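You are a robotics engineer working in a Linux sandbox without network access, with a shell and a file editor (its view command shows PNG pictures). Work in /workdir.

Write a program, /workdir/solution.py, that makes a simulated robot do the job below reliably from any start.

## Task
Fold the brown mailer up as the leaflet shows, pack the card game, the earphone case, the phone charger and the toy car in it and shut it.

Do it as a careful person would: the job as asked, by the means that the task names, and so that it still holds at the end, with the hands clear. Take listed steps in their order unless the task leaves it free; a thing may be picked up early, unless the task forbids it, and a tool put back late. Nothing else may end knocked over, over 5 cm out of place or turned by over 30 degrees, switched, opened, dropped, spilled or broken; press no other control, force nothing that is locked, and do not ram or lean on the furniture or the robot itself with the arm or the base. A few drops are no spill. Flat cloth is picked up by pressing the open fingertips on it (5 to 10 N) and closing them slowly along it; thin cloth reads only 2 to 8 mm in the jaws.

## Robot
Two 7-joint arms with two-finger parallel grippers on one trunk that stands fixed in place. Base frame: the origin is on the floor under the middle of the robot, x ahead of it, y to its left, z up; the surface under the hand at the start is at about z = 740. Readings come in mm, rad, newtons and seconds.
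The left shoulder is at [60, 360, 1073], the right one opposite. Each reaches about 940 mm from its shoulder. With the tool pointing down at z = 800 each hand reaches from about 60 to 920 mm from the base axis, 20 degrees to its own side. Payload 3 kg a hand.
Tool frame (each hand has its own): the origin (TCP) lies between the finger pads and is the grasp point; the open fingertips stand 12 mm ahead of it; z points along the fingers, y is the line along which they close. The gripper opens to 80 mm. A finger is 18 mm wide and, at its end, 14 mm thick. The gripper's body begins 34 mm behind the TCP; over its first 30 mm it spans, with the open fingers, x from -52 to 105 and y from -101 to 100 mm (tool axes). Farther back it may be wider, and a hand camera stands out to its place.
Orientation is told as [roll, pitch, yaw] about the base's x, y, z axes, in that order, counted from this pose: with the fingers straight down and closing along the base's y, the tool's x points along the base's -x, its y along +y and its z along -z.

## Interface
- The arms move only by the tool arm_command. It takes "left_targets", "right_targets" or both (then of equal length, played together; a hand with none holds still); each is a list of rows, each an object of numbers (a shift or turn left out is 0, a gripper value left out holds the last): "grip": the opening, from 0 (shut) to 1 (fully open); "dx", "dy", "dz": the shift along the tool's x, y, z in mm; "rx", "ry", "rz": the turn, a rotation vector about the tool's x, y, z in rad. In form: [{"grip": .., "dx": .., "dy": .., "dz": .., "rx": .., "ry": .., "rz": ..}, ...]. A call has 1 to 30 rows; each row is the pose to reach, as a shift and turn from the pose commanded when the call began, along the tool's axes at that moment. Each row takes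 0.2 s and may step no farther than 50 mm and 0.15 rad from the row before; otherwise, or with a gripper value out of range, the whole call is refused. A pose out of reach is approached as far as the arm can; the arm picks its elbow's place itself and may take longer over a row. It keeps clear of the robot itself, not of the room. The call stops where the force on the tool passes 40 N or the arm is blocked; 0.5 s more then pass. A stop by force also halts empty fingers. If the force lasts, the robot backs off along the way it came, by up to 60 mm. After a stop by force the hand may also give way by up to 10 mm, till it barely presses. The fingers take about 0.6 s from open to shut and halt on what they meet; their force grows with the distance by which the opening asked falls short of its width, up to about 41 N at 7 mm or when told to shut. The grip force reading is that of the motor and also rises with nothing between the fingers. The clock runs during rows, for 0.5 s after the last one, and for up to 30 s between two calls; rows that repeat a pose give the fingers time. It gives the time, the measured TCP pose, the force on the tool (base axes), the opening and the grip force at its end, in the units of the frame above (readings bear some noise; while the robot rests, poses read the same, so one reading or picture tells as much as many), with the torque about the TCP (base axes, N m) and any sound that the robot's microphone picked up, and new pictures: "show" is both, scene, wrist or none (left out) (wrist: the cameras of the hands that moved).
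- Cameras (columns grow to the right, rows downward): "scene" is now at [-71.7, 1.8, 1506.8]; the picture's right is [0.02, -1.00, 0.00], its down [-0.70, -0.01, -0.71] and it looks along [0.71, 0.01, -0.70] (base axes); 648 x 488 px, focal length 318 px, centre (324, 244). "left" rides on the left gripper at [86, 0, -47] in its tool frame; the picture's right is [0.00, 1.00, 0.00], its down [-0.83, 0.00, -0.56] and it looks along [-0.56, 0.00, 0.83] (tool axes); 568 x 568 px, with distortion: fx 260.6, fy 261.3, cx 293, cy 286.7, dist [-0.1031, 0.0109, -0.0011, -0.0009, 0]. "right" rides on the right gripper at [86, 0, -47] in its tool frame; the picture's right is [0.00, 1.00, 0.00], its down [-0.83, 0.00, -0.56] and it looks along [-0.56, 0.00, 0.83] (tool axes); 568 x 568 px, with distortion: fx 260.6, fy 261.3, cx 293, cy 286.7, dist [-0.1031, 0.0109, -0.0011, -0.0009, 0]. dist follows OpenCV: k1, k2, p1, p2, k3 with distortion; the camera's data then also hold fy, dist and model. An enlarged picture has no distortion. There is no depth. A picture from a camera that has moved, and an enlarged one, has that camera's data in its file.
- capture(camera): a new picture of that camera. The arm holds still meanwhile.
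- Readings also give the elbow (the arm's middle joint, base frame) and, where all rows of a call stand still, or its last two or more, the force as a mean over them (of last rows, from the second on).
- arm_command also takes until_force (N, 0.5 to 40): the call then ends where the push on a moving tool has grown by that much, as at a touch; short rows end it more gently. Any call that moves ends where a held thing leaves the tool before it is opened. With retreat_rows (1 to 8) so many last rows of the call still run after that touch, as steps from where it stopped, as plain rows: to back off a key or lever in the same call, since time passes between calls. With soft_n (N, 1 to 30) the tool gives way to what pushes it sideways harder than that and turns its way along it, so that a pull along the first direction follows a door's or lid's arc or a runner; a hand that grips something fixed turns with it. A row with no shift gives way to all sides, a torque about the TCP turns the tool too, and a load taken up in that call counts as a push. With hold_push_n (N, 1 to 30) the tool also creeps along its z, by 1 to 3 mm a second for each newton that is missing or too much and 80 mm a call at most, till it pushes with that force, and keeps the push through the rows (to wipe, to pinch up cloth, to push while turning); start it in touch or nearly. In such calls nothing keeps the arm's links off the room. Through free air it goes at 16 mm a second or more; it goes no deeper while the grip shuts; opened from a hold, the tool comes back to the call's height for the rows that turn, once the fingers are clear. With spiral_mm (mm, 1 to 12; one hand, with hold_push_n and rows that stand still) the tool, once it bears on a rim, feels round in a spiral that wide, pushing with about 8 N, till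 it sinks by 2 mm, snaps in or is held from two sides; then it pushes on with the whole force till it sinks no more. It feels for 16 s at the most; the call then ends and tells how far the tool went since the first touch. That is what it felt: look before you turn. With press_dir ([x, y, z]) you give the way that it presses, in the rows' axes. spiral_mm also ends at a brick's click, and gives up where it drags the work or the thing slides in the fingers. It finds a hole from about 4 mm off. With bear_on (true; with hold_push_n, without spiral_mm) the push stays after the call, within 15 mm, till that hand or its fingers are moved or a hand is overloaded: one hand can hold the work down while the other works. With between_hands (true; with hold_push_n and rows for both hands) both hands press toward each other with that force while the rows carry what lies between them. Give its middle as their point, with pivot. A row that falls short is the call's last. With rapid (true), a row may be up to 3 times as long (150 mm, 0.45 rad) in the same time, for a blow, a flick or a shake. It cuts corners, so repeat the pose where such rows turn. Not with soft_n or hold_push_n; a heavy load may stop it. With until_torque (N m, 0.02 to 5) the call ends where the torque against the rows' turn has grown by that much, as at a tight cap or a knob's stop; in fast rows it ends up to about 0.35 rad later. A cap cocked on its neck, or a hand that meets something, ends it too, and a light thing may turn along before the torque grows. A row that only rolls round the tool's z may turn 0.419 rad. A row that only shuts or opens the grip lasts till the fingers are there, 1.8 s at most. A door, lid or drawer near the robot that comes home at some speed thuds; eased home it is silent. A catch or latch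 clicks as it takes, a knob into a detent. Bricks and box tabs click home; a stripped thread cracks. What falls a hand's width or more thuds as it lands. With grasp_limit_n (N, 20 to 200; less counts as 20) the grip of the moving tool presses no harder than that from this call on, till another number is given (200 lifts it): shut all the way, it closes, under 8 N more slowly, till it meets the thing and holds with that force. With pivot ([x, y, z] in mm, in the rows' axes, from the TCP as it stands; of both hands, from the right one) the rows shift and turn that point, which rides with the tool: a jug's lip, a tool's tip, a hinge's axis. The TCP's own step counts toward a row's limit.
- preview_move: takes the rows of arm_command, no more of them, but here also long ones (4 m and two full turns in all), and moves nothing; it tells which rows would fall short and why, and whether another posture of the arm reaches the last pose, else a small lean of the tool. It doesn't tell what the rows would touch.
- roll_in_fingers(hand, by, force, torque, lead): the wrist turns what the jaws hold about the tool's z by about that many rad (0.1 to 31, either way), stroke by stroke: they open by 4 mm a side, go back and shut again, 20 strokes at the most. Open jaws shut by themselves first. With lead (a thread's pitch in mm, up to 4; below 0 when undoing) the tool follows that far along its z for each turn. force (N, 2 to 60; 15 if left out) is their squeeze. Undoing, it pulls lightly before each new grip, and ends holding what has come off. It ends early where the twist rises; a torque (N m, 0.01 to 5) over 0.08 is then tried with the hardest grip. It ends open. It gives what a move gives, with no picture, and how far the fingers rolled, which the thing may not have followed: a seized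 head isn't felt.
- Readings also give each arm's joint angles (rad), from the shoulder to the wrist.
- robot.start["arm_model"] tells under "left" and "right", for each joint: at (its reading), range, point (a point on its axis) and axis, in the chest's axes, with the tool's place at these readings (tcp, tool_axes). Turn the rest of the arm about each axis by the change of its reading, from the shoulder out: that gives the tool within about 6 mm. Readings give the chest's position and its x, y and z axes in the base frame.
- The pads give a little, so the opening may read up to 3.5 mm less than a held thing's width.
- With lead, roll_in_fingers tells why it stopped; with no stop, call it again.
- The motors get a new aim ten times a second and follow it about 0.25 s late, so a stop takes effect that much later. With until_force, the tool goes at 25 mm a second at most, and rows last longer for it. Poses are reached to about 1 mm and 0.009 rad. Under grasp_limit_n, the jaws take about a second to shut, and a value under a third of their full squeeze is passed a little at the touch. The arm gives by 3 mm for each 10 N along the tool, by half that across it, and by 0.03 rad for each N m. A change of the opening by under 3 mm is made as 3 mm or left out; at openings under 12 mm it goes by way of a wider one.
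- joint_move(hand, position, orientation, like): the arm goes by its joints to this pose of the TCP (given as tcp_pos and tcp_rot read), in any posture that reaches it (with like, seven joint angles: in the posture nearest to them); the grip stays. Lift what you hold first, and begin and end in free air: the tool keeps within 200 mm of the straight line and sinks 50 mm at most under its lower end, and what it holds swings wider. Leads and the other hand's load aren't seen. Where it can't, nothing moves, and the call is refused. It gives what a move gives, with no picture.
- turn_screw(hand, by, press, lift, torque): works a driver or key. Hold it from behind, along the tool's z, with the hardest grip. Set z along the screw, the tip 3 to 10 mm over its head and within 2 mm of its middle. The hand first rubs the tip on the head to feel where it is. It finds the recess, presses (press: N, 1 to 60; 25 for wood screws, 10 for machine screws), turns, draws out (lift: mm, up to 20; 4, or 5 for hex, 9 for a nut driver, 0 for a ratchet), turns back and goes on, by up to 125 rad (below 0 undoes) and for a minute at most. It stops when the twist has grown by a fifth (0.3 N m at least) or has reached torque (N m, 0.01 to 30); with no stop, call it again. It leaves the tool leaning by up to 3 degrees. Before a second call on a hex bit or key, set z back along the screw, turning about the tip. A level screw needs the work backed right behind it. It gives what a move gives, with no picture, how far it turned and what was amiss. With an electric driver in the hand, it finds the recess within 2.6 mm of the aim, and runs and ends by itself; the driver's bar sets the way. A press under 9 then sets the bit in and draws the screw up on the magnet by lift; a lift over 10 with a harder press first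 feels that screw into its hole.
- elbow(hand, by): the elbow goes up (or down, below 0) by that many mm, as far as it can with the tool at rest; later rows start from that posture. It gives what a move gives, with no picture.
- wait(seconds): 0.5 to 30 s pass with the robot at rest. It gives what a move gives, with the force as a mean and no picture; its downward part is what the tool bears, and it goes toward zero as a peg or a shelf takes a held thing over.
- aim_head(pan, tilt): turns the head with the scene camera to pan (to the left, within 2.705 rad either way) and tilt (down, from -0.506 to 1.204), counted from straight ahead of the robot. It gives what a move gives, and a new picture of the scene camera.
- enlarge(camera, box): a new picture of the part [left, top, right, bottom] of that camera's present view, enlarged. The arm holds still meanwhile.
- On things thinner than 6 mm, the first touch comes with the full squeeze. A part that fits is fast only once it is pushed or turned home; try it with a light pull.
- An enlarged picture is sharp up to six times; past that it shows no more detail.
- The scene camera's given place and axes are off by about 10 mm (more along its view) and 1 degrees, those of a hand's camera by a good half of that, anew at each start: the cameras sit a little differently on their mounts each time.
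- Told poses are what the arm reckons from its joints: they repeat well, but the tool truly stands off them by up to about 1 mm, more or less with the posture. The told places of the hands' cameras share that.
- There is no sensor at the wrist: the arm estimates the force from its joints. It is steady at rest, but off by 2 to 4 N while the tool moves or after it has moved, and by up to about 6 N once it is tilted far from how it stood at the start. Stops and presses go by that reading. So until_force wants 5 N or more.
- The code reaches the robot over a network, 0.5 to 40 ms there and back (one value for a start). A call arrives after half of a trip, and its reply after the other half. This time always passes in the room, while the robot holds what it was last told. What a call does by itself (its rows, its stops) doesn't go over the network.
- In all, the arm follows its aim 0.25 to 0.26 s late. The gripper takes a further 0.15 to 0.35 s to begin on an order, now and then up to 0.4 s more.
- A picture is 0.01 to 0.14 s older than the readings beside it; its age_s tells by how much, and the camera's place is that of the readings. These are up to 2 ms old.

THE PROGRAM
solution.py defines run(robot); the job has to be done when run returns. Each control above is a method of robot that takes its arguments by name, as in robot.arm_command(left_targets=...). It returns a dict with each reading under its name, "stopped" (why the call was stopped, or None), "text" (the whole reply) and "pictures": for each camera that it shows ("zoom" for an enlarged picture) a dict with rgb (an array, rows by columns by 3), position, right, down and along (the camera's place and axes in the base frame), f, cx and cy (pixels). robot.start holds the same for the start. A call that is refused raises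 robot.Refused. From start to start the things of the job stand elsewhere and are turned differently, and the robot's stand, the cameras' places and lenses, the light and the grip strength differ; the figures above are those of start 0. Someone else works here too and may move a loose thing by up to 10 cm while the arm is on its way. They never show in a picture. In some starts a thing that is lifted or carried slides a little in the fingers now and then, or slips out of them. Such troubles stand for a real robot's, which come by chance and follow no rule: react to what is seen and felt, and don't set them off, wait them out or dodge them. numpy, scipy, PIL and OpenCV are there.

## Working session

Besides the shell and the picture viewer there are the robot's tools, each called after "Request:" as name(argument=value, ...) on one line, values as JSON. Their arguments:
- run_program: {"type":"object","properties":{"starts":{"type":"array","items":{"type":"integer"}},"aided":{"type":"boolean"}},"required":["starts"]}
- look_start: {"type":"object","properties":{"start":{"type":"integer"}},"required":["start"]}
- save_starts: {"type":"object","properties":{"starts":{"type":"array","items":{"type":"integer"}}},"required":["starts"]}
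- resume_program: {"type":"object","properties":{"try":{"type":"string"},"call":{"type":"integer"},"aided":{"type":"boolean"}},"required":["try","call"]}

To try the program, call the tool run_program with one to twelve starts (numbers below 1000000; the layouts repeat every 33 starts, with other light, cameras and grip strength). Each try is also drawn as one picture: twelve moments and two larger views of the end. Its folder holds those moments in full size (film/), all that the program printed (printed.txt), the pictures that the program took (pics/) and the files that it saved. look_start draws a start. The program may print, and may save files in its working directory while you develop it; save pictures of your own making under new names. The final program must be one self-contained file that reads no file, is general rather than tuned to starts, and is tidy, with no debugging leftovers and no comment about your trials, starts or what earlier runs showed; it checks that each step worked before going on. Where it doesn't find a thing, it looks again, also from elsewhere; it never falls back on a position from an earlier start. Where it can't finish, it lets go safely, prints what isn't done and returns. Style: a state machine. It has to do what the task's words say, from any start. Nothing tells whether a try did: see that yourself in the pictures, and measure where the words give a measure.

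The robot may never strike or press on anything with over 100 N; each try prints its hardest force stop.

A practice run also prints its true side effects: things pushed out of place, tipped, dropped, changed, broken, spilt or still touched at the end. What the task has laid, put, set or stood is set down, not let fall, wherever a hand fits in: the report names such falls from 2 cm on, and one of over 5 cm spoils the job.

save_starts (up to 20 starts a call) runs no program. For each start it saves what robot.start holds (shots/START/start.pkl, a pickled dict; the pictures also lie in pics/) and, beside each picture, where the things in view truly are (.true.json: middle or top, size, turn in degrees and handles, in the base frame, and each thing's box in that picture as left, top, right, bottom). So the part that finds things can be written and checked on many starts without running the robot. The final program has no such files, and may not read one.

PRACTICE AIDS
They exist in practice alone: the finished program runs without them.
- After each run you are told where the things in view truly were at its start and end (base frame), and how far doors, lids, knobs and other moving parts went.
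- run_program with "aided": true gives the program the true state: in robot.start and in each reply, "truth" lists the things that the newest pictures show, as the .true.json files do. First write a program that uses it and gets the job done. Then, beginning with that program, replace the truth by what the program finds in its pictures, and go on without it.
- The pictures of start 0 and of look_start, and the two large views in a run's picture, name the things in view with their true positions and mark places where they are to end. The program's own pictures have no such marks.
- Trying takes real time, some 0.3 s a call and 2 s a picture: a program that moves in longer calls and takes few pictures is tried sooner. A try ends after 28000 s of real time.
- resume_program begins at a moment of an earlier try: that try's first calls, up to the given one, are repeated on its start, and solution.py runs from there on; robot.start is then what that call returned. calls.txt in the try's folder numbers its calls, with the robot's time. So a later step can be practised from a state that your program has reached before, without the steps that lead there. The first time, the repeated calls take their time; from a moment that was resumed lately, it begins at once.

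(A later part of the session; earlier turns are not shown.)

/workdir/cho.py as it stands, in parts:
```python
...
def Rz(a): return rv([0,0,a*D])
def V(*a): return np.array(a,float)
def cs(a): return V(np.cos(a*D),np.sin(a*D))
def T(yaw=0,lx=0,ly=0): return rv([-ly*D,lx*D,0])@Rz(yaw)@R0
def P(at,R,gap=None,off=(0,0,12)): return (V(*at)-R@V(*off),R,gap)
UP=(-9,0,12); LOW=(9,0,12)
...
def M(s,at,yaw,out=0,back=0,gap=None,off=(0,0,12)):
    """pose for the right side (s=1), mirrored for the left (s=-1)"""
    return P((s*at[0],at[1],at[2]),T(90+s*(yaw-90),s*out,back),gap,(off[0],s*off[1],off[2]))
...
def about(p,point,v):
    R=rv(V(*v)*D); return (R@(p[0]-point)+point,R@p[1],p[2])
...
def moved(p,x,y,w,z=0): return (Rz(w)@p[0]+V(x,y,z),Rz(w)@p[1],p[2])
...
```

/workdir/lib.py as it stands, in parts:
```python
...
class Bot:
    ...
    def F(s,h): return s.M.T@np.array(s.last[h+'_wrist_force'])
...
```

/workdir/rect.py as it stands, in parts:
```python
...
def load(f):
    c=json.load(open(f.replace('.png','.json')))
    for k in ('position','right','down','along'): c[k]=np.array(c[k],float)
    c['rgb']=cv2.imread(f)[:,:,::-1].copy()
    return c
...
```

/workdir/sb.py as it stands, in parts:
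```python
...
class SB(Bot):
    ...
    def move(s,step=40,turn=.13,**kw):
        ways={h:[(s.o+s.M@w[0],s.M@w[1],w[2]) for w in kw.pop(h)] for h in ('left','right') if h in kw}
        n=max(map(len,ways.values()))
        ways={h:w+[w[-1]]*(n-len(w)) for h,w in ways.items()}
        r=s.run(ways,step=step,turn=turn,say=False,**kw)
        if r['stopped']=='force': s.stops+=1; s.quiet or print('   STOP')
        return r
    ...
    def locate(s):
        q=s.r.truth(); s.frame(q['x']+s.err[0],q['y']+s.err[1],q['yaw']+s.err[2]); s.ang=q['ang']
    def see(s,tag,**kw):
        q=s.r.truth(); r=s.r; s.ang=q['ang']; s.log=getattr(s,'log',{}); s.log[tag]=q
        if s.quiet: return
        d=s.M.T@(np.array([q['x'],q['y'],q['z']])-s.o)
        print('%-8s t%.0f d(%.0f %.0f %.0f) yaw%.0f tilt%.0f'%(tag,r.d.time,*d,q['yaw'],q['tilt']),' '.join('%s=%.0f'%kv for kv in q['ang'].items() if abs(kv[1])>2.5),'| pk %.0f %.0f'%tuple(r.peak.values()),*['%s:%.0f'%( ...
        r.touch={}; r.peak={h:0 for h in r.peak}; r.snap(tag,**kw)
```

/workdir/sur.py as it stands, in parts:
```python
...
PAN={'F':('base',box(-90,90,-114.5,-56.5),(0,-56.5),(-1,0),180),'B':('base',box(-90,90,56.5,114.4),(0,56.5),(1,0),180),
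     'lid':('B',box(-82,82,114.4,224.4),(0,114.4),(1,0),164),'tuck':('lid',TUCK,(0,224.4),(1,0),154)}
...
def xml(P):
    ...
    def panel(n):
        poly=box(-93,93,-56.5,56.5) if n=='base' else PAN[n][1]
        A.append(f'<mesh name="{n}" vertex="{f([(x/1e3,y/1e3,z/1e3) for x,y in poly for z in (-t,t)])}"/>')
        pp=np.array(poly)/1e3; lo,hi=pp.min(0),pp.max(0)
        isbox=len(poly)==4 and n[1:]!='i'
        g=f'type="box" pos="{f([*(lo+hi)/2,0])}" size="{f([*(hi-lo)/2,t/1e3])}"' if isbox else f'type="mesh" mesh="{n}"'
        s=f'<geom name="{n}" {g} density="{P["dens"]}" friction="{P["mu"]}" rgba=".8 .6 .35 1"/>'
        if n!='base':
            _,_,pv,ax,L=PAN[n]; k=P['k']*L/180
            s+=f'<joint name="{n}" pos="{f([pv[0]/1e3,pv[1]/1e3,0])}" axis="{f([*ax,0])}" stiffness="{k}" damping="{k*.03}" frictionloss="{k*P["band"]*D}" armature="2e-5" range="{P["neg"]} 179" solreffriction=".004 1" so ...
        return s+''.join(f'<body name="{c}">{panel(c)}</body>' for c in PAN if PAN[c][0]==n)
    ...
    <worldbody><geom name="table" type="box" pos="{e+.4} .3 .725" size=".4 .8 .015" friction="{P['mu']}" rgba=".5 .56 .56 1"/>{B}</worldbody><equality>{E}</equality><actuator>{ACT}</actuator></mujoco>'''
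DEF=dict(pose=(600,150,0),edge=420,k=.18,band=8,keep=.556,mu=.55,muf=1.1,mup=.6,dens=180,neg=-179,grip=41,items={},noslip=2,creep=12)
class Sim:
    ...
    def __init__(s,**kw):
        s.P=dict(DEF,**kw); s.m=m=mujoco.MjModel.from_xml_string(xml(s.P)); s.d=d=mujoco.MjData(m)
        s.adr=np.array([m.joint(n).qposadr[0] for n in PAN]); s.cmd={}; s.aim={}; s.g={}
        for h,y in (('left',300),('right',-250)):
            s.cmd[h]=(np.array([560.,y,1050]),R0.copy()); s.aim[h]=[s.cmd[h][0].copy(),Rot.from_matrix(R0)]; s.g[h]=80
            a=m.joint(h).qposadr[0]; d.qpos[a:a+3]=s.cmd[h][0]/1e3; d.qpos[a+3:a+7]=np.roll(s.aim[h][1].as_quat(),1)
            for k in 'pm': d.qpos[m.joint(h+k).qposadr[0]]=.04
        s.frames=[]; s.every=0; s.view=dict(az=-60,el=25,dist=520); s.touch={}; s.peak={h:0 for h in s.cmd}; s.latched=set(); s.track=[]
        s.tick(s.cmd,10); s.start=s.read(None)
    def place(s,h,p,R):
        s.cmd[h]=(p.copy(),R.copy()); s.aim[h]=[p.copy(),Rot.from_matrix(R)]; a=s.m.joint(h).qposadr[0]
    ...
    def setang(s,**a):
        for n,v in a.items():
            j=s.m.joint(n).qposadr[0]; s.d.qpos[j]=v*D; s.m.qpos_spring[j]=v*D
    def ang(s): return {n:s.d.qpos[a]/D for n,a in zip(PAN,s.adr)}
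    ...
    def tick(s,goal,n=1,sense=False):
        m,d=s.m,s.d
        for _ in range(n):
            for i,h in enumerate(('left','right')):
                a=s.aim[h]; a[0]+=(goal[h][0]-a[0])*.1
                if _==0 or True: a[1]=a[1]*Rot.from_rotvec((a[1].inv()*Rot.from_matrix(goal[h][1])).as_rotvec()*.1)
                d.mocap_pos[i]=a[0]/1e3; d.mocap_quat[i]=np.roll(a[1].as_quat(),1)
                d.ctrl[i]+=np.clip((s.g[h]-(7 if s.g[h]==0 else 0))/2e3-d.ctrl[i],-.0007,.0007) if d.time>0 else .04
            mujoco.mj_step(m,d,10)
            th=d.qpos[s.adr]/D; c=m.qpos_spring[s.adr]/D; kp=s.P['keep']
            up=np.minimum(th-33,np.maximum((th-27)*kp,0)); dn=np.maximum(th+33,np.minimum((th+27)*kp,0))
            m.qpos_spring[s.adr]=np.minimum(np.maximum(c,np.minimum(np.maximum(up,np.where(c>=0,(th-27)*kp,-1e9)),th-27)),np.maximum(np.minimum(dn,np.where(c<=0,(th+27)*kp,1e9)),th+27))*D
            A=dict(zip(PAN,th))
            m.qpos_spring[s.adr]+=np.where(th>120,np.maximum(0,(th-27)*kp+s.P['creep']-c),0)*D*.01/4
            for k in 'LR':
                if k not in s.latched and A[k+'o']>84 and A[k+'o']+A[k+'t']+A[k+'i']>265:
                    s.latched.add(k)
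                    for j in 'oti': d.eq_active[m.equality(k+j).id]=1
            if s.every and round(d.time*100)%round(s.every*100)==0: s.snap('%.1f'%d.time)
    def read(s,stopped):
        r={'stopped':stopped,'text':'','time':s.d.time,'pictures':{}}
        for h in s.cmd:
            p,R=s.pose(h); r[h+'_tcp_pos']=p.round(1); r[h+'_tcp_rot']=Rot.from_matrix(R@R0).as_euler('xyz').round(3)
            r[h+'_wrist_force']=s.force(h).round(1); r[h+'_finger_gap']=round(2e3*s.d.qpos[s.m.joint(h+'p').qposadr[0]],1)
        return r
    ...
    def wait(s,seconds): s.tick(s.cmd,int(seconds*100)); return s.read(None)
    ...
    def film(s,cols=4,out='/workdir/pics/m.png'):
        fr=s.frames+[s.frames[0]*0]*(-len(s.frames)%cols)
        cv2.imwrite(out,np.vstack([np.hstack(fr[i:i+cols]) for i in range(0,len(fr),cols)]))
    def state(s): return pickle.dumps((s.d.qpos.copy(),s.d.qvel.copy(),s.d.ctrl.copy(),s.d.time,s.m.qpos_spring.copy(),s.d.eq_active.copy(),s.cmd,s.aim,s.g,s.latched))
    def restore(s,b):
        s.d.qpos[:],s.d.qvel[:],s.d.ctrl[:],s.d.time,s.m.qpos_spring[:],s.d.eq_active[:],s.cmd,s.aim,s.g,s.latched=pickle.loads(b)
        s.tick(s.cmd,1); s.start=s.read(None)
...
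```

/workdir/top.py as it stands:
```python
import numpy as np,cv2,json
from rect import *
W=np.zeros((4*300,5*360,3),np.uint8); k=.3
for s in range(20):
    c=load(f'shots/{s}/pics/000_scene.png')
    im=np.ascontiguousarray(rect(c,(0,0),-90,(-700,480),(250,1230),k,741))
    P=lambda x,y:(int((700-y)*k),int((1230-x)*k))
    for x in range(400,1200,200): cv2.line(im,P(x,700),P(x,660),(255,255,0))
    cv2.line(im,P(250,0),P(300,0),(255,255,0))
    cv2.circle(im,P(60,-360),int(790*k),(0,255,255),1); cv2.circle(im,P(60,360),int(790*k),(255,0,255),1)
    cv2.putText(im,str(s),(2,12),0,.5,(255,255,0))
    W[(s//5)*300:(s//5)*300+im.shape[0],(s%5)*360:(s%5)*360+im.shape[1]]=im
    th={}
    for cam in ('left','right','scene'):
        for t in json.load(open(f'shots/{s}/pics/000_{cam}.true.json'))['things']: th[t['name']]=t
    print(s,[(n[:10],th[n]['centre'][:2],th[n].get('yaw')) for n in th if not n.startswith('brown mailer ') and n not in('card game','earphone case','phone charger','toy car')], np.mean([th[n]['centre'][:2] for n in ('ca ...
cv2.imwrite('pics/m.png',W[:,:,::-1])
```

```bash
cd /workdir; python - <<'E'
s=open('sur.py').read()
old=s[s.index("            th=d.qpos[s.adr]/D; c=m.qpos_spring"):s.index("            for k in 'LR':\n                if k not in s.latched")]
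new='''            th=d.qpos[s.adr]/D; c=s.rest
            f=lambda t:np.minimum(t-33,np.maximum(.482*t-8.4,0))
            c=np.maximum(c,np.where(c>=0,np.maximum(.482*th-8.4,f(th)),f(th))); c=np.minimum(c,np.where(c<=0,np.minimum(.482*th+8.4,-f(-th)),-f(-th)))
            c=c+np.where(th>120,np.maximum(0,.482*th-8.4+s.P['creep']-c),0)*.01/4
            s.span=np.maximum(s.span,abs(th-c)); s.rest=c
            m.qpos_spring[s.adr]=np.where(s.fixed,90,th-15*(th-c)/s.span)*D
            A=dict(zip(PAN,th))
'''
s=s.replace(old,new)
s=s.replace('''k=P['k']*L/180''','''k=P['k']*L/180/(15*D)''').replace('''damping="{k*.03}" frictionloss="{k*P["band"]*D}"''','''damping="{k*.008}" frictionloss="{k*15*D*P["band"]}"''')
s=s.replace("k=.18,band=8,","k=.175,band=.143,")
s=s.replace("        s.frames=[]; s.every=0;","        s.rest=np.zeros(len(PAN)); s.span=s.rest+15; s.fixed=s.rest>1\n        s.frames=[]; s.every=0;")
s=s.replace('''            j=s.m.joint(n).qposadr[0]; s.d.qpos[j]=v*D; s.m.qpos_spring[j]=v*D''','''            j=s.m.joint(n).qposadr[0]; s.d.qpos[j]=v*D; s.m.qpos_spring[j]=v*D; i=list(PAN).index(n); s.rest[i]=v; s.span[i]=max(15,abs(v)*1.3)
    def erect(s,lid=-21,**kw):
        fx=[n for n in PAN if n not in ('lid','tuck','Lw','Rw')]; s.setang(lid=lid,**{n:90 for n in fx},**kw)
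        for n in fx: s.fixed[list(PAN).index(n)]=True; s.m.joint(n).stiffness[:]=8; s.m.joint(n).damping[:]=.05
        for k in 'LR':
            s.latched.add(k)
            for j in 'oti': s.d.eq_active[s.m.equality(k+j).id]=1''')
s=s.replace("s.cmd,s.aim,s.g,s.latched))","s.cmd,s.aim,s.g,s.latched,s.rest,s.span))").replace("s.cmd,s.aim,s.g,s.latched=pickle","s.cmd,s.aim,s.g,s.latched,s.rest,s.span=pickle")
s=s.replace("        s.tick(s.cmd,10); s.start=s.read(None)\n    def place","        if s.P.get('erect'): s.erect(**s.P['erect'])\n        s.tick(s.cmd,10); s.start=s.read(None)\n    def place")
open('sur.py','w').write(s)
E
cat >> cho.py <<'E'
HINGE=V(0,56.5,59.4)
def with_lid(p,phi): return about(p,HINGE,(90-phi,0,0))
def wing_pinch(s,w,phi,gap,r=30,l=70):
    return with_lid(about(M(s,(82+r,56.5,59.4+l),180,30,0,gap),V(82*s,56.5,0),(0,0,-s*w)),phi)
def wing_push(s,w,phi,off=0,r=42,l=75):
    """closed fingers with their front inner corner on the wing's outer face"""
    c,n=cs(w); at=with_lid(P((82+r*c+(1.5+off)*n,56.5-r*n+(1.5+off)*c,59.4+l),np.eye(3),off=(0,0,0)),phi)[0]
    return M(s,at,180,35,np.interp(phi,[35,110],[-20,15]),0,(-9,14,12))
def both(b,f,rows,**kw):
    return b.move(left=[f(-1,*r) for r in rows],right=[f(1,*r) for r in rows],**kw)
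def fold_wings(b,phi=111):
    both(b,wing_pinch,[(0,phi,50,85,85),(0,phi,50)],step=25); b.see('at wings')
    both(b,wing_pinch,[(0,phi,0)]*4+[(w,phi) +(0,) for w in (15,30,45,55)]); b.see('prebent')
    both(b,wing_pinch,[(40,phi,0),(25,phi,10),(20,phi,36),(20,phi,36),(15,phi,36,80,75)],step=20)
    both(b,wing_push,[(25,phi,25,75),(25,phi,20),(25,phi-6)],step=20); b.see('behind')
    both(b,wing_push,[(w,p) for w,p in ((35,phi-10),(50,98),(65,94),(80,90),(90,86),(96,82))],step=10); b.see('squeezed')
    both(b,wing_push,[(96,p) for p in (74,66,58,50,42,35)],step=10); b.see('lowered')
    both(b,wing_push,[(90,35,30),(90,60,60)],step=[10,30]); b.see('wings')
def tuck_push(t,phi,lean,r=40,off=1.5):
    """closed fingers with their rear edge at this place of the tuck flap"""
    u=lambda a:V(0,-np.cos(a*D),np.sin(a*D))
    return P(HINGE+110*u(phi)+r*u(phi-t)+off*u(phi-t+90),T(90,0,-lean),0,UP)
def tuck_catch(t,phi,lean):
    u=lambda a:V(0,-np.cos(a*D),np.sin(a*D))
    return P(HINGE+110*u(phi)+52.6*u(phi-t)+1.5*u(phi-t+90),T(90,0,-lean),0,(2,0,12))
def fold_tuck(b):
    stop=lambda y,z:P((0,y,z),T(90,0,20),70,LOW)
    b.move(left=[P((-110,100,150),T(70,-15,15),70),stop(85,110),stop(70,48),stop(58,48)],right=[P((120,-30,200),T(130,15,-5),0),P((40,-10,235),T(100,0,0),0),tuck_catch(0,62,0),tuck_catch(0,54,4)],step=[40,40,25,10]); b.see('stop')
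    b.move(right=[tuck_catch(*a) for a in ((0,46,10),(3,38,15),(12,36,17),(25,36,17),(38,36,17),(52,36,17))],step=10); b.see('caught')
    b.move(right=[tuck_push(t,p,l,41.6) for t,p,l in ((52,36,17),(66,36,15),(80,36,12),(94,36,10),(106,36,8),(112,35,6))],step=10); b.see('wrapped')
    b.move(right=[tuck_push(t,p,l,41.6) for t,p,l in ((112,30,4),(111,25,3),(110,20,3))],step=6); b.see('entered')
    here=b.here('right'); 
    b.move(right=[moved(here,0,-14,0,5),moved(here,0,-22,0,60),P((0,-35,135),T(90,0,-8),0)],step=[6,25,25]); b.see('let go')
    top=lambda phi,d=0:P(HINGE+V(0,-92*np.cos(phi*D),92*np.sin(phi*D)+1.5+d),T(90,0,-8),0)
    b.move(right=[top(p) for p in (34,24,16,8,0)]+[top(0,-4)],step=[20,8,8,8,6,3]); b.see('pressed')
    b.move(right=[top(0,10),top(0,80)],left=[stop(75,48),stop(85,130)],step=[8,30]); b.see('shut')
E
cat > t5.py <<'E'
from sb import *; from cho import *
def make(x=560,y=120,w=-90,**kw):
    at=lambda a,z,k:(*(V(x,y,0)+Rz(w)@V(a,0,0))[:2],740+z,w+k)
    it={'earphone case':at(-33,13.1,90),'card game':at(-33,31.7,0),'phone charger':at(33,13.1,90),'toy car':at(33,32.7,90)}
    kw.setdefault('erect',dict(lid=-21,Lw=3))
    s=Sim(pose=(x,y,w),items=it,**kw); b=SB(s); b.locate(); s.view=dict(az=-25,el=18,dist=480,at=(0,10,100)); return s,b
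if __name__=='__main__':
    s,b=make()
    b.move(left=[M(-1,(220,60,180),180,30,10,50)],right=[M(1,(220,60,180),180,30,10,50)])
    fold_wings(b); fold_tuck(b); b.wait(2); b.see('end'); s.film(5)
E
time python t5.py | sed 's/ F=90.*Ri=[0-9]*//'
```

```text
at wings t5 d(-0 -0 1) yaw-90 tilt0 | pk 0 0 R L
   STOP
prebent  t7 d(0 -0 1) yaw-90 tilt0 Rw=5 | pk 40 37 R L
behind   t12 d(0 -0 2) yaw-90 tilt1 Rw=13 | pk 14 14 R L
squeezed t14 d(2 -49 1) yaw-91 tilt0 Rw=13 | pk 4 4 R L
lowered  t17 d(3 -45 1) yaw-90 tilt0 Rw=-31 | pk 23 23 R.palm>Rw:14 L.palm>Lw:7 R L
   STOP
wings    t18 d(3 -45 1) yaw-90 tilt0 Rw=-31 | pk 42 37 R L
stop     t23 d(4 -61 1) yaw-91 tilt0 Rw=-3 | pk 8 3 R.palm>tuck:1 R L
caught   t27 d(4 -61 1) yaw-91 tilt0 Rw=-10 | pk 0 2 R L
wrapped  t28 d(4 -61 1) yaw-91 tilt0 Rw=-19 | pk 0 6 L.cam>R.box:2 R.box>L.cam:2 R L
entered  t30 d(4 -61 1) yaw-91 tilt0 Rw=-33 | pk 11 18 R.box>L.cam:6 L.cam>R.box:6 R L
let go   t32 d(4 -62 1) yaw-91 tilt0 Rw=-5 | pk 2 24 R.box>L.cam:1 L.cam>R.box:1 R L
   OFF right 11.8 0.165
pressed  t36 d(4 -47 1) yaw-90 tilt0 Rw=-30 | pk 30 37 R.cam>tuck:6 L.cam>R.box:17 R.box>L.cam:17 R L
   OFF left 15.1 0.35
shut     t37 d(4 -47 1) yaw-90 tilt0 Rw=-5 | pk 39 39 L.cam>R.box:21 R.box>L.cam:21 R.cam>tuck:1 R L
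end      t39 d(4 -47 1) yaw-90 tilt0 Rw=-5 | pk 0 0 L.cam>R.box:21 R.box>L.cam:21 R L
real	0m17.704s
user	0m17.566s
sys	0m0.164s
```

```bash
cd /workdir; sed -i "s/for kv in q\['ang'\].items() if abs(kv\[1\])>2.5)/for kv,fx in zip(q['ang'].items(),r.fixed) if abs(kv[1])>2.5 and not fx)/; s/,\*r.latched)/,*(() if r.fixed.any() else r.latched))/" sb.py; python - <<'E'
from t5 import *
s,b=make(); s.all=1
b.move(left=[M(-1,(220,60,180),180,30,10,50)],right=[M(1,(220,60,180),180,30,10,50)]); phi=111
both(b,wing_pinch,[(0,phi,50,85,85),(0,phi,50)],step=25); b.see('at wings')
for r in [(0,phi,0)]*4+[(w,phi) +(0,) for w in (15,30,45,55)]:
    both(b,wing_pinch,[r]); b.see(str(r)); print(b.F('left'),b.F('right'))
s.film(3)
E
```

```text
at wings t5 d(-0 -0 1) yaw-90 tilt0 lid=-21 Lw=3 | pk 0 0
(0, 111, 0) t6 d(-0 -0 1) yaw-90 tilt0 lid=-21 | pk 1 0 L.padp>Lw:10 L.padm>Lw:10 R.padp>Rw:10 R.padm>Rw:10
[-0.1 -0.1 -0.1] [0.  0.  0.1]
(0, 111, 0) t7 d(-0 -0 1) yaw-90 tilt0 lid=-21 | pk 1 1 L.padp>Lw:11 L.padm>Lw:11 R.padp>Rw:11 R.padm>Rw:11
[-0.1 -0.1  0. ] [0.  0.1 0.2]
(0, 111, 0) t7 d(0 -0 1) yaw-90 tilt0 lid=-21 | pk 0 0 L.padp>Lw:10 L.padm>Lw:10 R.padp>Rw:10 R.padm>Rw:10
[-0.1 -0.1 -0.1] [0.  0.1 0.2]
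(0, 111, 0) t8 d(0 -0 1) yaw-90 tilt0 lid=-21 | pk 0 0 L.padp>Lw:10 L.padm>Lw:10 R.padp>Rw:10 R.padm>Rw:10
[-0.1 -0.2 -0.1] [0.  0.1 0.2]
   STOP
(15, 111, 0) t9 d(0 -0 1) yaw-90 tilt0 lid=-21 Lw=9 Rw=9 | pk 45 51 L.padp>Lw:31 L.padm>Lw:35 R.padp>Rw:49 R.padm>Rw:48
[ 0.3  0.2 -0.2] [-0.1  0.  -1. ]
(30, 111, 0) t10 d(0 -0 1) yaw-90 tilt0 lid=-21 Lw=29 Rw=30 | pk 23 20 L.padp>Lw:23 L.padm>Lw:26 R.padp>Rw:23 R.padm>Rw:22
[-0.8  0.3 -0.3] [ 0.7  0.3 -0.3]
(45, 111, 0) t11 d(0 -0 1) yaw-90 tilt0 lid=-21 Lw=44 Rw=45 | pk 15 14 L.padp>Lw:19 L.padm>Lw:24 R.padp>Rw:23 R.padm>Rw:18
[-2.2  0.6  0.4] [ 2.2 -0.  -1. ]
(55, 111, 0) t12 d(0 -0 1) yaw-90 tilt0 lid=-21 Lw=55 Rw=55 | pk 10 12 L.padp>Lw:13 L.padm>Lw:14 R.padp>Rw:23 R.padm>Rw:19
[-1.7 -0.2  0.2] [ 2.   0.2 -0.3]
```

View /workdir/pics/m.png

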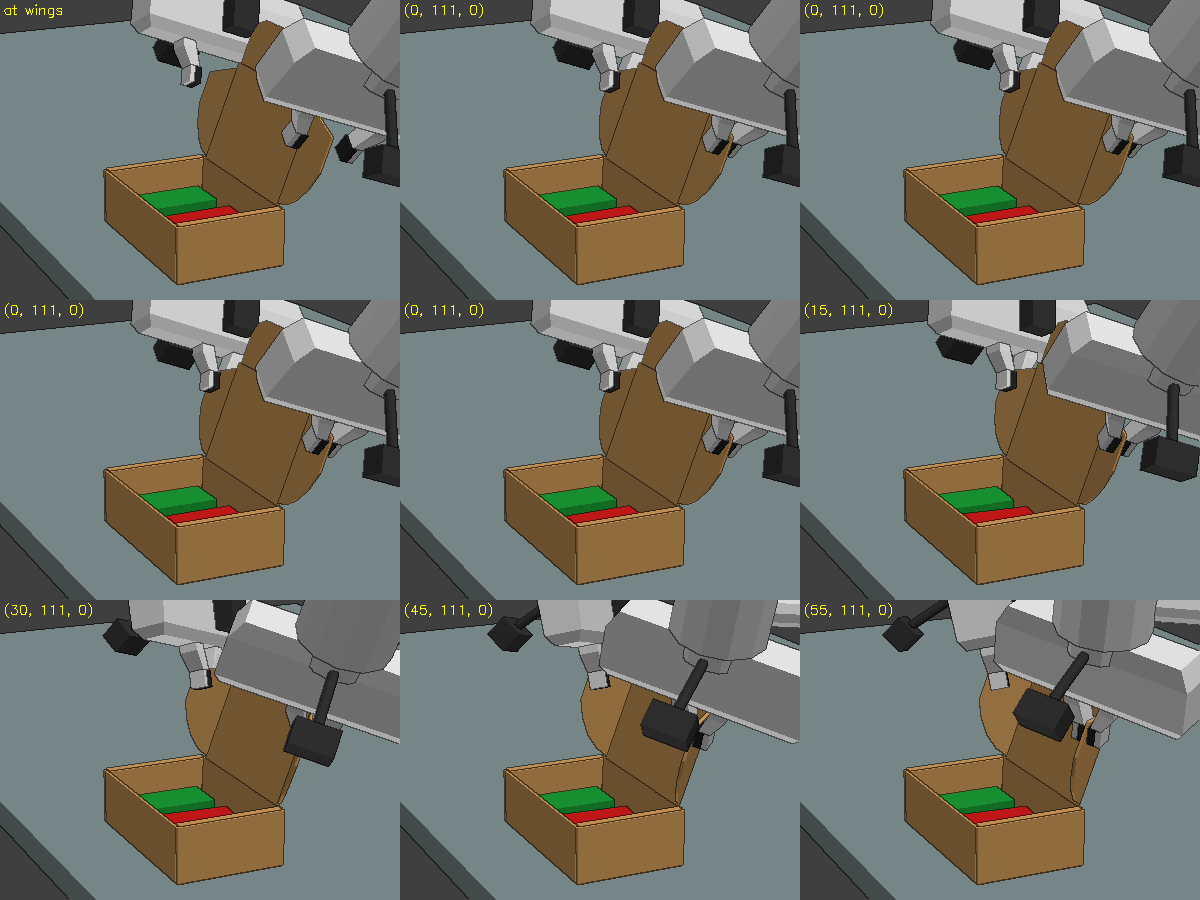

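```bash
cd /workdir; python - <<'E'
import pickle,numpy as np
np.set_printoptions(precision=3,suppress=True,linewidth=200)
for n in (0,3):
    s=pickle.load(open(f'shots/{n}/start.pkl','rb'))
    print(s.keys())
    for h in ('left','right'):
        m=s['arm_model'][h]; print(h,type(m),m.keys() if isinstance(m,dict) else '')
        print(m)
    print(s['text'][:1500])
    break
for n in range(20):
    s=pickle.load(open(f'shots/{n}/start.pkl','rb')); print(n,s['chest position'],s['left_tcp_pos'],s['right_tcp_pos'],s['left_tcp_rot'],s['right_tcp_rot'],s['head pan, tilt'],s['pictures']['scene']['position'])
E
```

```text
dict_keys(['stopped', 'text', 'time', 'left_tcp_pos', 'left_tcp_rot', 'left_wrist_force', 'left_torque', 'left_finger_gap', 'left_grasp_force', 'left_joint angles', 'left_elbow', 'right_tcp_pos', 'right_tcp_rot', 'right_wrist_force', 'right_torque', 'right_finger_gap', 'right_grasp_force', 'right_joint angles', 'right_elbow', 'chest position', 'chest axes', 'head pan, tilt', 'pictures', 'arm_model'])
left <class 'dict'> dict_keys(['at', 'range', 'point', 'axis', 'slides', 'tcp', 'tool_axes'])
{'at': [0.11833, -0.05288, 0.04677, 2.12791, 0.00262, 1.06744, 0.16476], 'range': [[-2.86234, 2.86234], [-1.72788, 1.72788], [-2.86234, 2.86234], [0.10472, 3.03687], [-2.86234, 2.86234], [-0.57596, 3.12414], [-3.64774, 2.07694]], 'point': [[60.0, 360.0, 0.0], [60.0, 360.0, 0.0], [43.4, 362.0, 315.6], [124.7, 348.4, 319.9], [495.7, 286.9, 206.6], [495.7, 286.9, 206.6], [582.4, 272.6, 99.5]], 'axis': [[0.0, 0.0, -1.0], [0.1181, 0.993, 0.0], [0.0525, -0.0062, -0.9986], [0.1644, 0.9864, 0.0025], [-0.8638, 0.1427, 0.4832], [0.1631, 0.9866, 0.0002], [0.0009, -0.0003, 1.0]], 'slides': [False, False, False, False, False, False, False], 'tcp': [582.3, 272.6, -0.5], 'tool_axes':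 [[-1.0, -0.0008, 0.0009], [-0.0008, 1.0, 0.0003], [-0.0009, 0.0003, -1.0]]}
right <class 'dict'> dict_keys(['at', 'range', 'point', 'axis', 'slides', 'tcp', 'tool_axes'])
{'at': [0.18413, 0.20543, 0.07802, 1.97222, -0.01937, 0.96482, 0.2714], 'range': [[-2.86234, 2.86234], [-1.72788, 1.72788], [-2.86234, 2.86234], [0.10472, 3.03687], [-2.86234, 2.86234], [-0.57596, 3.12414], [-3.64774, 2.07694]], 'point': [[60.0, -360.0, 0.0], [60.0, -360.0, 0.0], [123.4, -348.2, 309.4], [201.3, -327.1, 292.6], [551.1, -231.4, 141.6], [551.1, -231.4, 141.6], [635.9, -207.8, 34.6]], 'axis': [[0.0, 0.0, 1.0], [-0.1831, 0.9831, 0.0], [0.2005, 0.0373, 0.979], [-0.2575, 0.9661, 0.0159], [0.7918, 0.2204, -0.5696], [-0.2682, 0.9634, 0.0], [0.0, 0.0, -1.0]], 'slides': [False, False, False, False, False, False, False], 'tcp': [635.9, -207.8, -65.4], 'tool_axes': [[-1.0, -0.0001, 0.0], [-0.0001, 1.0, 0.0], [0.0, 0.0, -1.0]]}
time: 0.0
left_tcp_pos: [582.5, 272.5, 1072.3]
left_tcp_rot: [0.0, 0.002, 0.0]
left_wrist_force: [0.0, 0.0, 0.0]
left_torque: [0.0, 0.0, 0.0]
left_finger_gap: 80.1
left_grasp_force: 0.1
left_joint angles: [0.119, -0.052, 0.047, 2.128, 0.003, 1.068, 0.164]
left_elbow: [125.1, 348.1, 1393.0]
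right_tcp_pos: [635.9, -208.0, 1007.5]
right_tcp_rot: [0.0, 0.0, 0.0]
right_wrist_force: [0.0, 0.0, 0.0]
right_torque: [0.0, 0.0, 0.0]
right_finger_gap: 80.1
right_grasp_force: 0.2
right_joint angles: [0.183, 0.206, 0.079, 1.972, -0.019, 0.965, 0.272]
right_elbow: [201.1, -327.2, 1366.2]
chest position: [-0.1, -0.2, 1073.0]
chest axes: [[1.0, -0.0002, 0.0], [0.0002, 1.0, 0.0], [0.0, 0.0, 1.0]]
head pan, tilt: [0.019, 0.78]
0 [-0.1, -0.2, 1073.0] [582.5, 272.5, 1072.3] [635.9, -208.0, 1007.5] [0.0, 0.002, 0.0] [0.0, 0.0, 0.0] [0.019, 0.78] [ -71.7    1.8 1506.8]
1 [-0.1, 0.0, 1073.3] [518.8, 191.1, 1078.6] [561.4, -280.7, 1034.4] [0.0, 0.002, 0.002] [0.0, 0.0, 0.0] [0.024, 0.826] [ -74.4    2.2 1502.8]
2 [0.2, 0.1, 1073.0] [584.6, 194.0, 1062.5] [438.1, -300.8, 1063.0] [0.0, 0.002, 0.0] [0.0, 0.0, -0.002] [-0.082, 0.817] [ -74.2   -7.4 1503.5]
3 [0.1, 0.0, 1073.0] [603.3, 115.3, 1058.2] [514.5, -393.1, 1035.2] [0.0, 0.0, 0.0] [0.0, 0.0, 0.0] [-0.087, 0.846] [ -76.    -7.8 1500.8]
4 [-0.1, 0.1, 1072.9] [471.7, 228.2, 1049.2] [514.5, -278.8, 1054.1] [0.0, 0.0, 0.0] [0.0, 0.0, 0.002] [0.063, 0.778] [ -71.8    5.7 1507. ]
5 [0.1, 0.3, 1072.9] [508.3, 298.2, 1071.4] [619.1, -280.2, 986.4] [0.0, 0.0, 0.0] [0.0, 0.0, 0.0] [0.094, 0.831] [ -75.     8.5 1502.3]
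6 [0.0, 0.0, 1072.9] [605.9, 144.5, 1043.2] [536.4, -424.9, 1065.6] [0.0, 0.0, 0.0] [0.0, 0.0, 0.0] [-0.091, 0.791] [ -72.7   -8.3 1505.8]
7 [-0.0, -0.1, 1073.0] [497.5, 295.8, 976.8] [643.5, -161.9, 1032.9] [0.0, 0.0, 0.0] [-0.002, -0.002, -0.002] [0.44, 0.833] [ -83.3   38.1 1502.1]
8 [0.2, 0.0, 1073.0] [564.1, 252.4, 1019.3] [547.5, -216.7, 974.8] [0.0, 0.0, 0.0] [0.0, 0.0, 0.001] [0.094, 0.824] [ -74.7    8.4 1502.8]
9 [-0.0, 0.1, 1072.9] [532.7, 317.5, 1082.8] [496.1, -199.8, 991.2] [0.0, 0.0, 0.0] [0.0, -0.002, 0.0] [0.133, 0.798] [ -73.5   12.  1505.3]
10 [-0.0, -0.2, 1073.0] [532.7, 287.3, 1050.4] [593.6, -155.7, 1008.4] [0.0, -0.002, -0.001] [0.002, -0.002, -0.002] [0.192, 0.806] [ -74.9   17.4 1504.4]
11 [0.0, 0.1, 1073.0] [546.8, 136.5, 1031.4] [508.1, -232.2, 1043.5] [0.0, 0.0, 0.0] [0.0, 0.0, -0.002] [0.059, 0.817] [ -73.9    5.4 1503.5]
12 [0.0, -0.1, 1073.0] [562.9, 227.0, 989.4] [484.9, -200.2, 1021.8] [0.0, 0.0, 0.002] [0.0, 0.0, -0.002] [0.133, 0.846] [ -76.4   11.7 1500.9]
13 [0.1, 0.0, 1072.9] [550.8, 241.5, 1006.9] [631.3, -199.1, 1037.1] [0.0, 0.0, 0.0] [0.0, 0.0, 0.0] [0.079, 0.82] [ -74.3    7.1 1503.3]
14 [0.1, -0.1, 1073.1] [635.6, 235.5, 1043.3] [620.6, -248.7, 990.9] [0.0, 0.0, -0.001] [0.0, 0.0, 0.002] [-0.03, 0.866] [ -76.9   -2.5 1499.2]
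15 [0.2, 0.2, 1072.9] [648.5, 233.4, 1051.5] [524.8, -238.1, 1021.2] [0.0, 0.0, -0.002] [0.0, 0.0, 0.0] [0.054, 0.848] [ -75.9    4.8 1500.6]
16 [-0.0, 0.2, 1073.1] [462.3, 392.2, 1021.6] [483.8, -37.3, 1014.5] [0.0, -0.002, 0.0] [-0.002, 0.0, 0.002] [0.26, 0.817] [ -76.8   23.3 1503.5]
17 [-0.0, 0.0, 1073.2] [529.4, 205.2, 1054.7] [494.6, -176.7, 1044.3] [0.0, 0.0, 0.0] [0.0, 0.0, 0.0] [0.012, 0.806] [ -73.2    1.1 1504.4]
18 [-0.1, -0.0, 1073.0] [540.2, 254.8, 1039.1] [518.7, -243.7, 1070.2] [0.0, 0.0, 0.0] [0.0, 0.0, 0.002] [0.045, 0.782] [ -71.9    4.2 1506.7]
19 [-0.0, -0.1, 1073.1] [615.3, 140.6, 1051.8] [456.5, -245.9, 1032.9] [0.0, 0.0, 0.0] [0.0, 0.0, 0.0] [0.059, 0.857] [ -76.5    5.1 1499.9]
```

```bash
cd /workdir; python top.py >/dev/null; python - <<'E'
import json
for s in range(20):
    th={}
    for cam in ('left','right','scene'):
        for t in json.load(open(f'shots/{s}/pics/000_{cam}.true.json'))['things']: th[t['name']]=t
    print(s,[(n[:6],*map(int,th[n]['centre']),int(th[n]['yaw'])) for n in ('brown mailer','card game','earphone case','phone charger','toy car') if n in th], [th[n]['size'] for n in ('brown mailer','card game') if n in th])
E
```

```text
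0 [('brown ', 711, 263, 741, 32), ('card g', 751, -189, 753, -34), ('earpho', 680, -152, 755, 57), ('phone ', 630, -234, 755, 51), ('toy ca', 701, -278, 754, 67)] [[186.0, 113.0, 3.0], [45.0, 68.0, 17.0]]
1 [('brown ', 601, 210, 741, -100), ('card g', 588, -143, 753, 113), ('earpho', 627, -212, 755, -156), ('phone ', 714, -170, 755, -162), ('toy ca', 678, -95, 754, -146)] [[186.0, 113.0, 3.0], [45.0, 68.0, 17.0]]
2 [('brown ', 654, 127, 741, -40), ('card g', 646, -159, 753, 40), ('earpho', 591, -218, 755, 131), ('phone ', 657, -288, 755, 125), ('toy ca', 718, -231, 754, 141)] [[186.0, 113.0, 3.0], [45.0, 68.0, 17.0]]
3 [('brown ', 608, 56, 741, 3), ('card g', 704, -373, 753, -151), ('earpho', 769, -326, 755, -60), ('phone ', 717, -245, 755, -66), ('toy ca', 646, -288, 754, -50)] [[186.0, 113.0, 3.0], [45.0, 68.0, 17.0]]
4 [('brown ', 656, 186, 741, 12), ('card g', 642, -177, 753, 131), ('earpho', 701, -231, 755, -138), ('phone ', 770, -164, 755, -144), ('toy ca', 713, -103, 754, -128)] [[186.0, 113.0, 3.0], [45.0, 68.0, 17.0]]
5 [('brown ', 606, 231, 741, -96), ('card g', 690, -148, 753, -98), ('earpho', 691, -68, 755, -7), ('phone ', 595, -61, 755, -13), ('toy ca', 588, -144, 754, 3)] [[186.0, 113.0, 3.0], [45.0, 68.0, 17.0]]
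6 [('brown ', 687, 45, 741, 35), ('card g', 777, -242, 753, -46), ('earpho', 715, -190, 755, 45), ('phone ', 649, -260, 755, 39), ('toy ca', 709, -318, 754, 55)] [[186.0, 113.0, 3.0], [45.0, 68.0, 17.0]]
7 [('brown ', 697, 344, 741, -26), ('card g', 753, 79, 753, 71), ('earpho', 735, 1, 755, 162), ('phone ', 827, -27, 755, 156), ('toy ca', 852, 53, 754, 172)] [[186.0, 113.0, 3.0], [45.0, 68.0, 17.0]]
8 [('brown ', 651, 183, 741, 38), ('card g', 668, -205, 753, -136), ('earpho', 719, -143, 755, -45), ('phone ', 649, -77, 755, -51), ('toy ca', 591, -137, 754, -35)] [[186.0, 113.0, 3.0], [45.0, 68.0, 17.0]]
9 [('brown ', 640, 240, 741, -19), ('card g', 703, -47, 753, 76), ('earpho', 691, -126, 755, 167), ('phone ', 786, -146, 755, 161), ('toy ca', 803, -64, 754, 177)] [[186.0, 113.0, 3.0], [45.0, 68.0, 17.0]]
10 [('brown ', 678, 263, 741, 11), ('card g', 612, -33, 753, 150), ('earpho', 686, -65, 755, -119), ('phone ', 729, 20, 755, -125), ('toy ca', 655, 59, 754, -109)] [[186.0, 113.0, 3.0], [45.0, 68.0, 17.0]]
11 [('brown ', 615, 218, 741, -11), ('card g', 726, -168, 753, 37), ('earpho', 668, -222, 755, 128), ('phone ', 729, -296, 755, 122), ('toy ca', 794, -244, 754, 138)] [[186.0, 113.0, 3.0], [45.0, 68.0, 17.0]]
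12 [('brown ', 547, 221, 741, -98), ('card g', 591, -89, 753, 93), ('earpho', 604, -168, 755, -176), ('phone ', 699, -158, 755, 178), ('toy ca', 692, -75, 754, -166)] [[186.0, 113.0, 3.0], [45.0, 68.0, 17.0]]
13 [('brown ', 619, 233, 741, -99), ('card g', 562, -136, 753, 129), ('earpho', 619, -193, 755, -140), ('phone ', 690, -128, 755, -146), ('toy ca', 635, -66, 754, -130)] [[186.0, 113.0, 3.0], [45.0, 68.0, 17.0]]
14 [('brown ', 544, 226, 741, -76), ('card g', 674, -169, 753, -42), ('earpho', 609, -123, 755, 49), ('phone ', 548, -198, 755, 43), ('toy ca', 613, -251, 754, 59)] [[186.0, 113.0, 3.0], [45.0, 68.0, 17.0]]
15 [('brown ', 569, 243, 741, -57), ('card g', 640, -118, 753, -10), ('earpho', 561, -114, 755, 81), ('phone ', 549, -209, 755, 75), ('toy ca', 632, -220, 754, 91)] [[186.0, 113.0, 3.0], [45.0, 68.0, 17.0]]
16 [('brown ', 562, 345, 741, -93), ('card g', 669, 58, 753, 14), ('earpho', 594, 30, 755, 105), ('phone ', 621, -62, 755, 99), ('toy ca', 701, -39, 754, 115)] [[186.0, 113.0, 3.0], [45.0, 68.0, 17.0]]
17 [('brown ', 599, 222, 741, -44), ('card g', 701, -237, 753, -176), ('earpho', 780, -222, 755, -85), ('phone ', 767, -126, 755, -91), ('toy ca', 684, -136, 754, -75)] [[186.0, 113.0, 3.0], [45.0, 68.0, 17.0]]
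18 [('brown ', 639, 239, 741, -70), ('card g', 708, -209, 753, -150), ('earpho', 772, -162, 755, -59), ('phone ', 720, -81, 755, -65), ('toy ca', 649, -125, 754, -49)] [[186.0, 113.0, 3.0], [45.0, 68.0, 17.0]]
19 [('brown ', 589, 134, 741, 39), ('card g', 652, -182, 753, -15), ('earpho', 572, -171, 755, 76), ('phone ', 553, -265, 755, 70), ('toy ca', 635, -283, 754, 86)] [[186.0, 113.0, 3.0], [45.0, 68.0, 17.0]]
```

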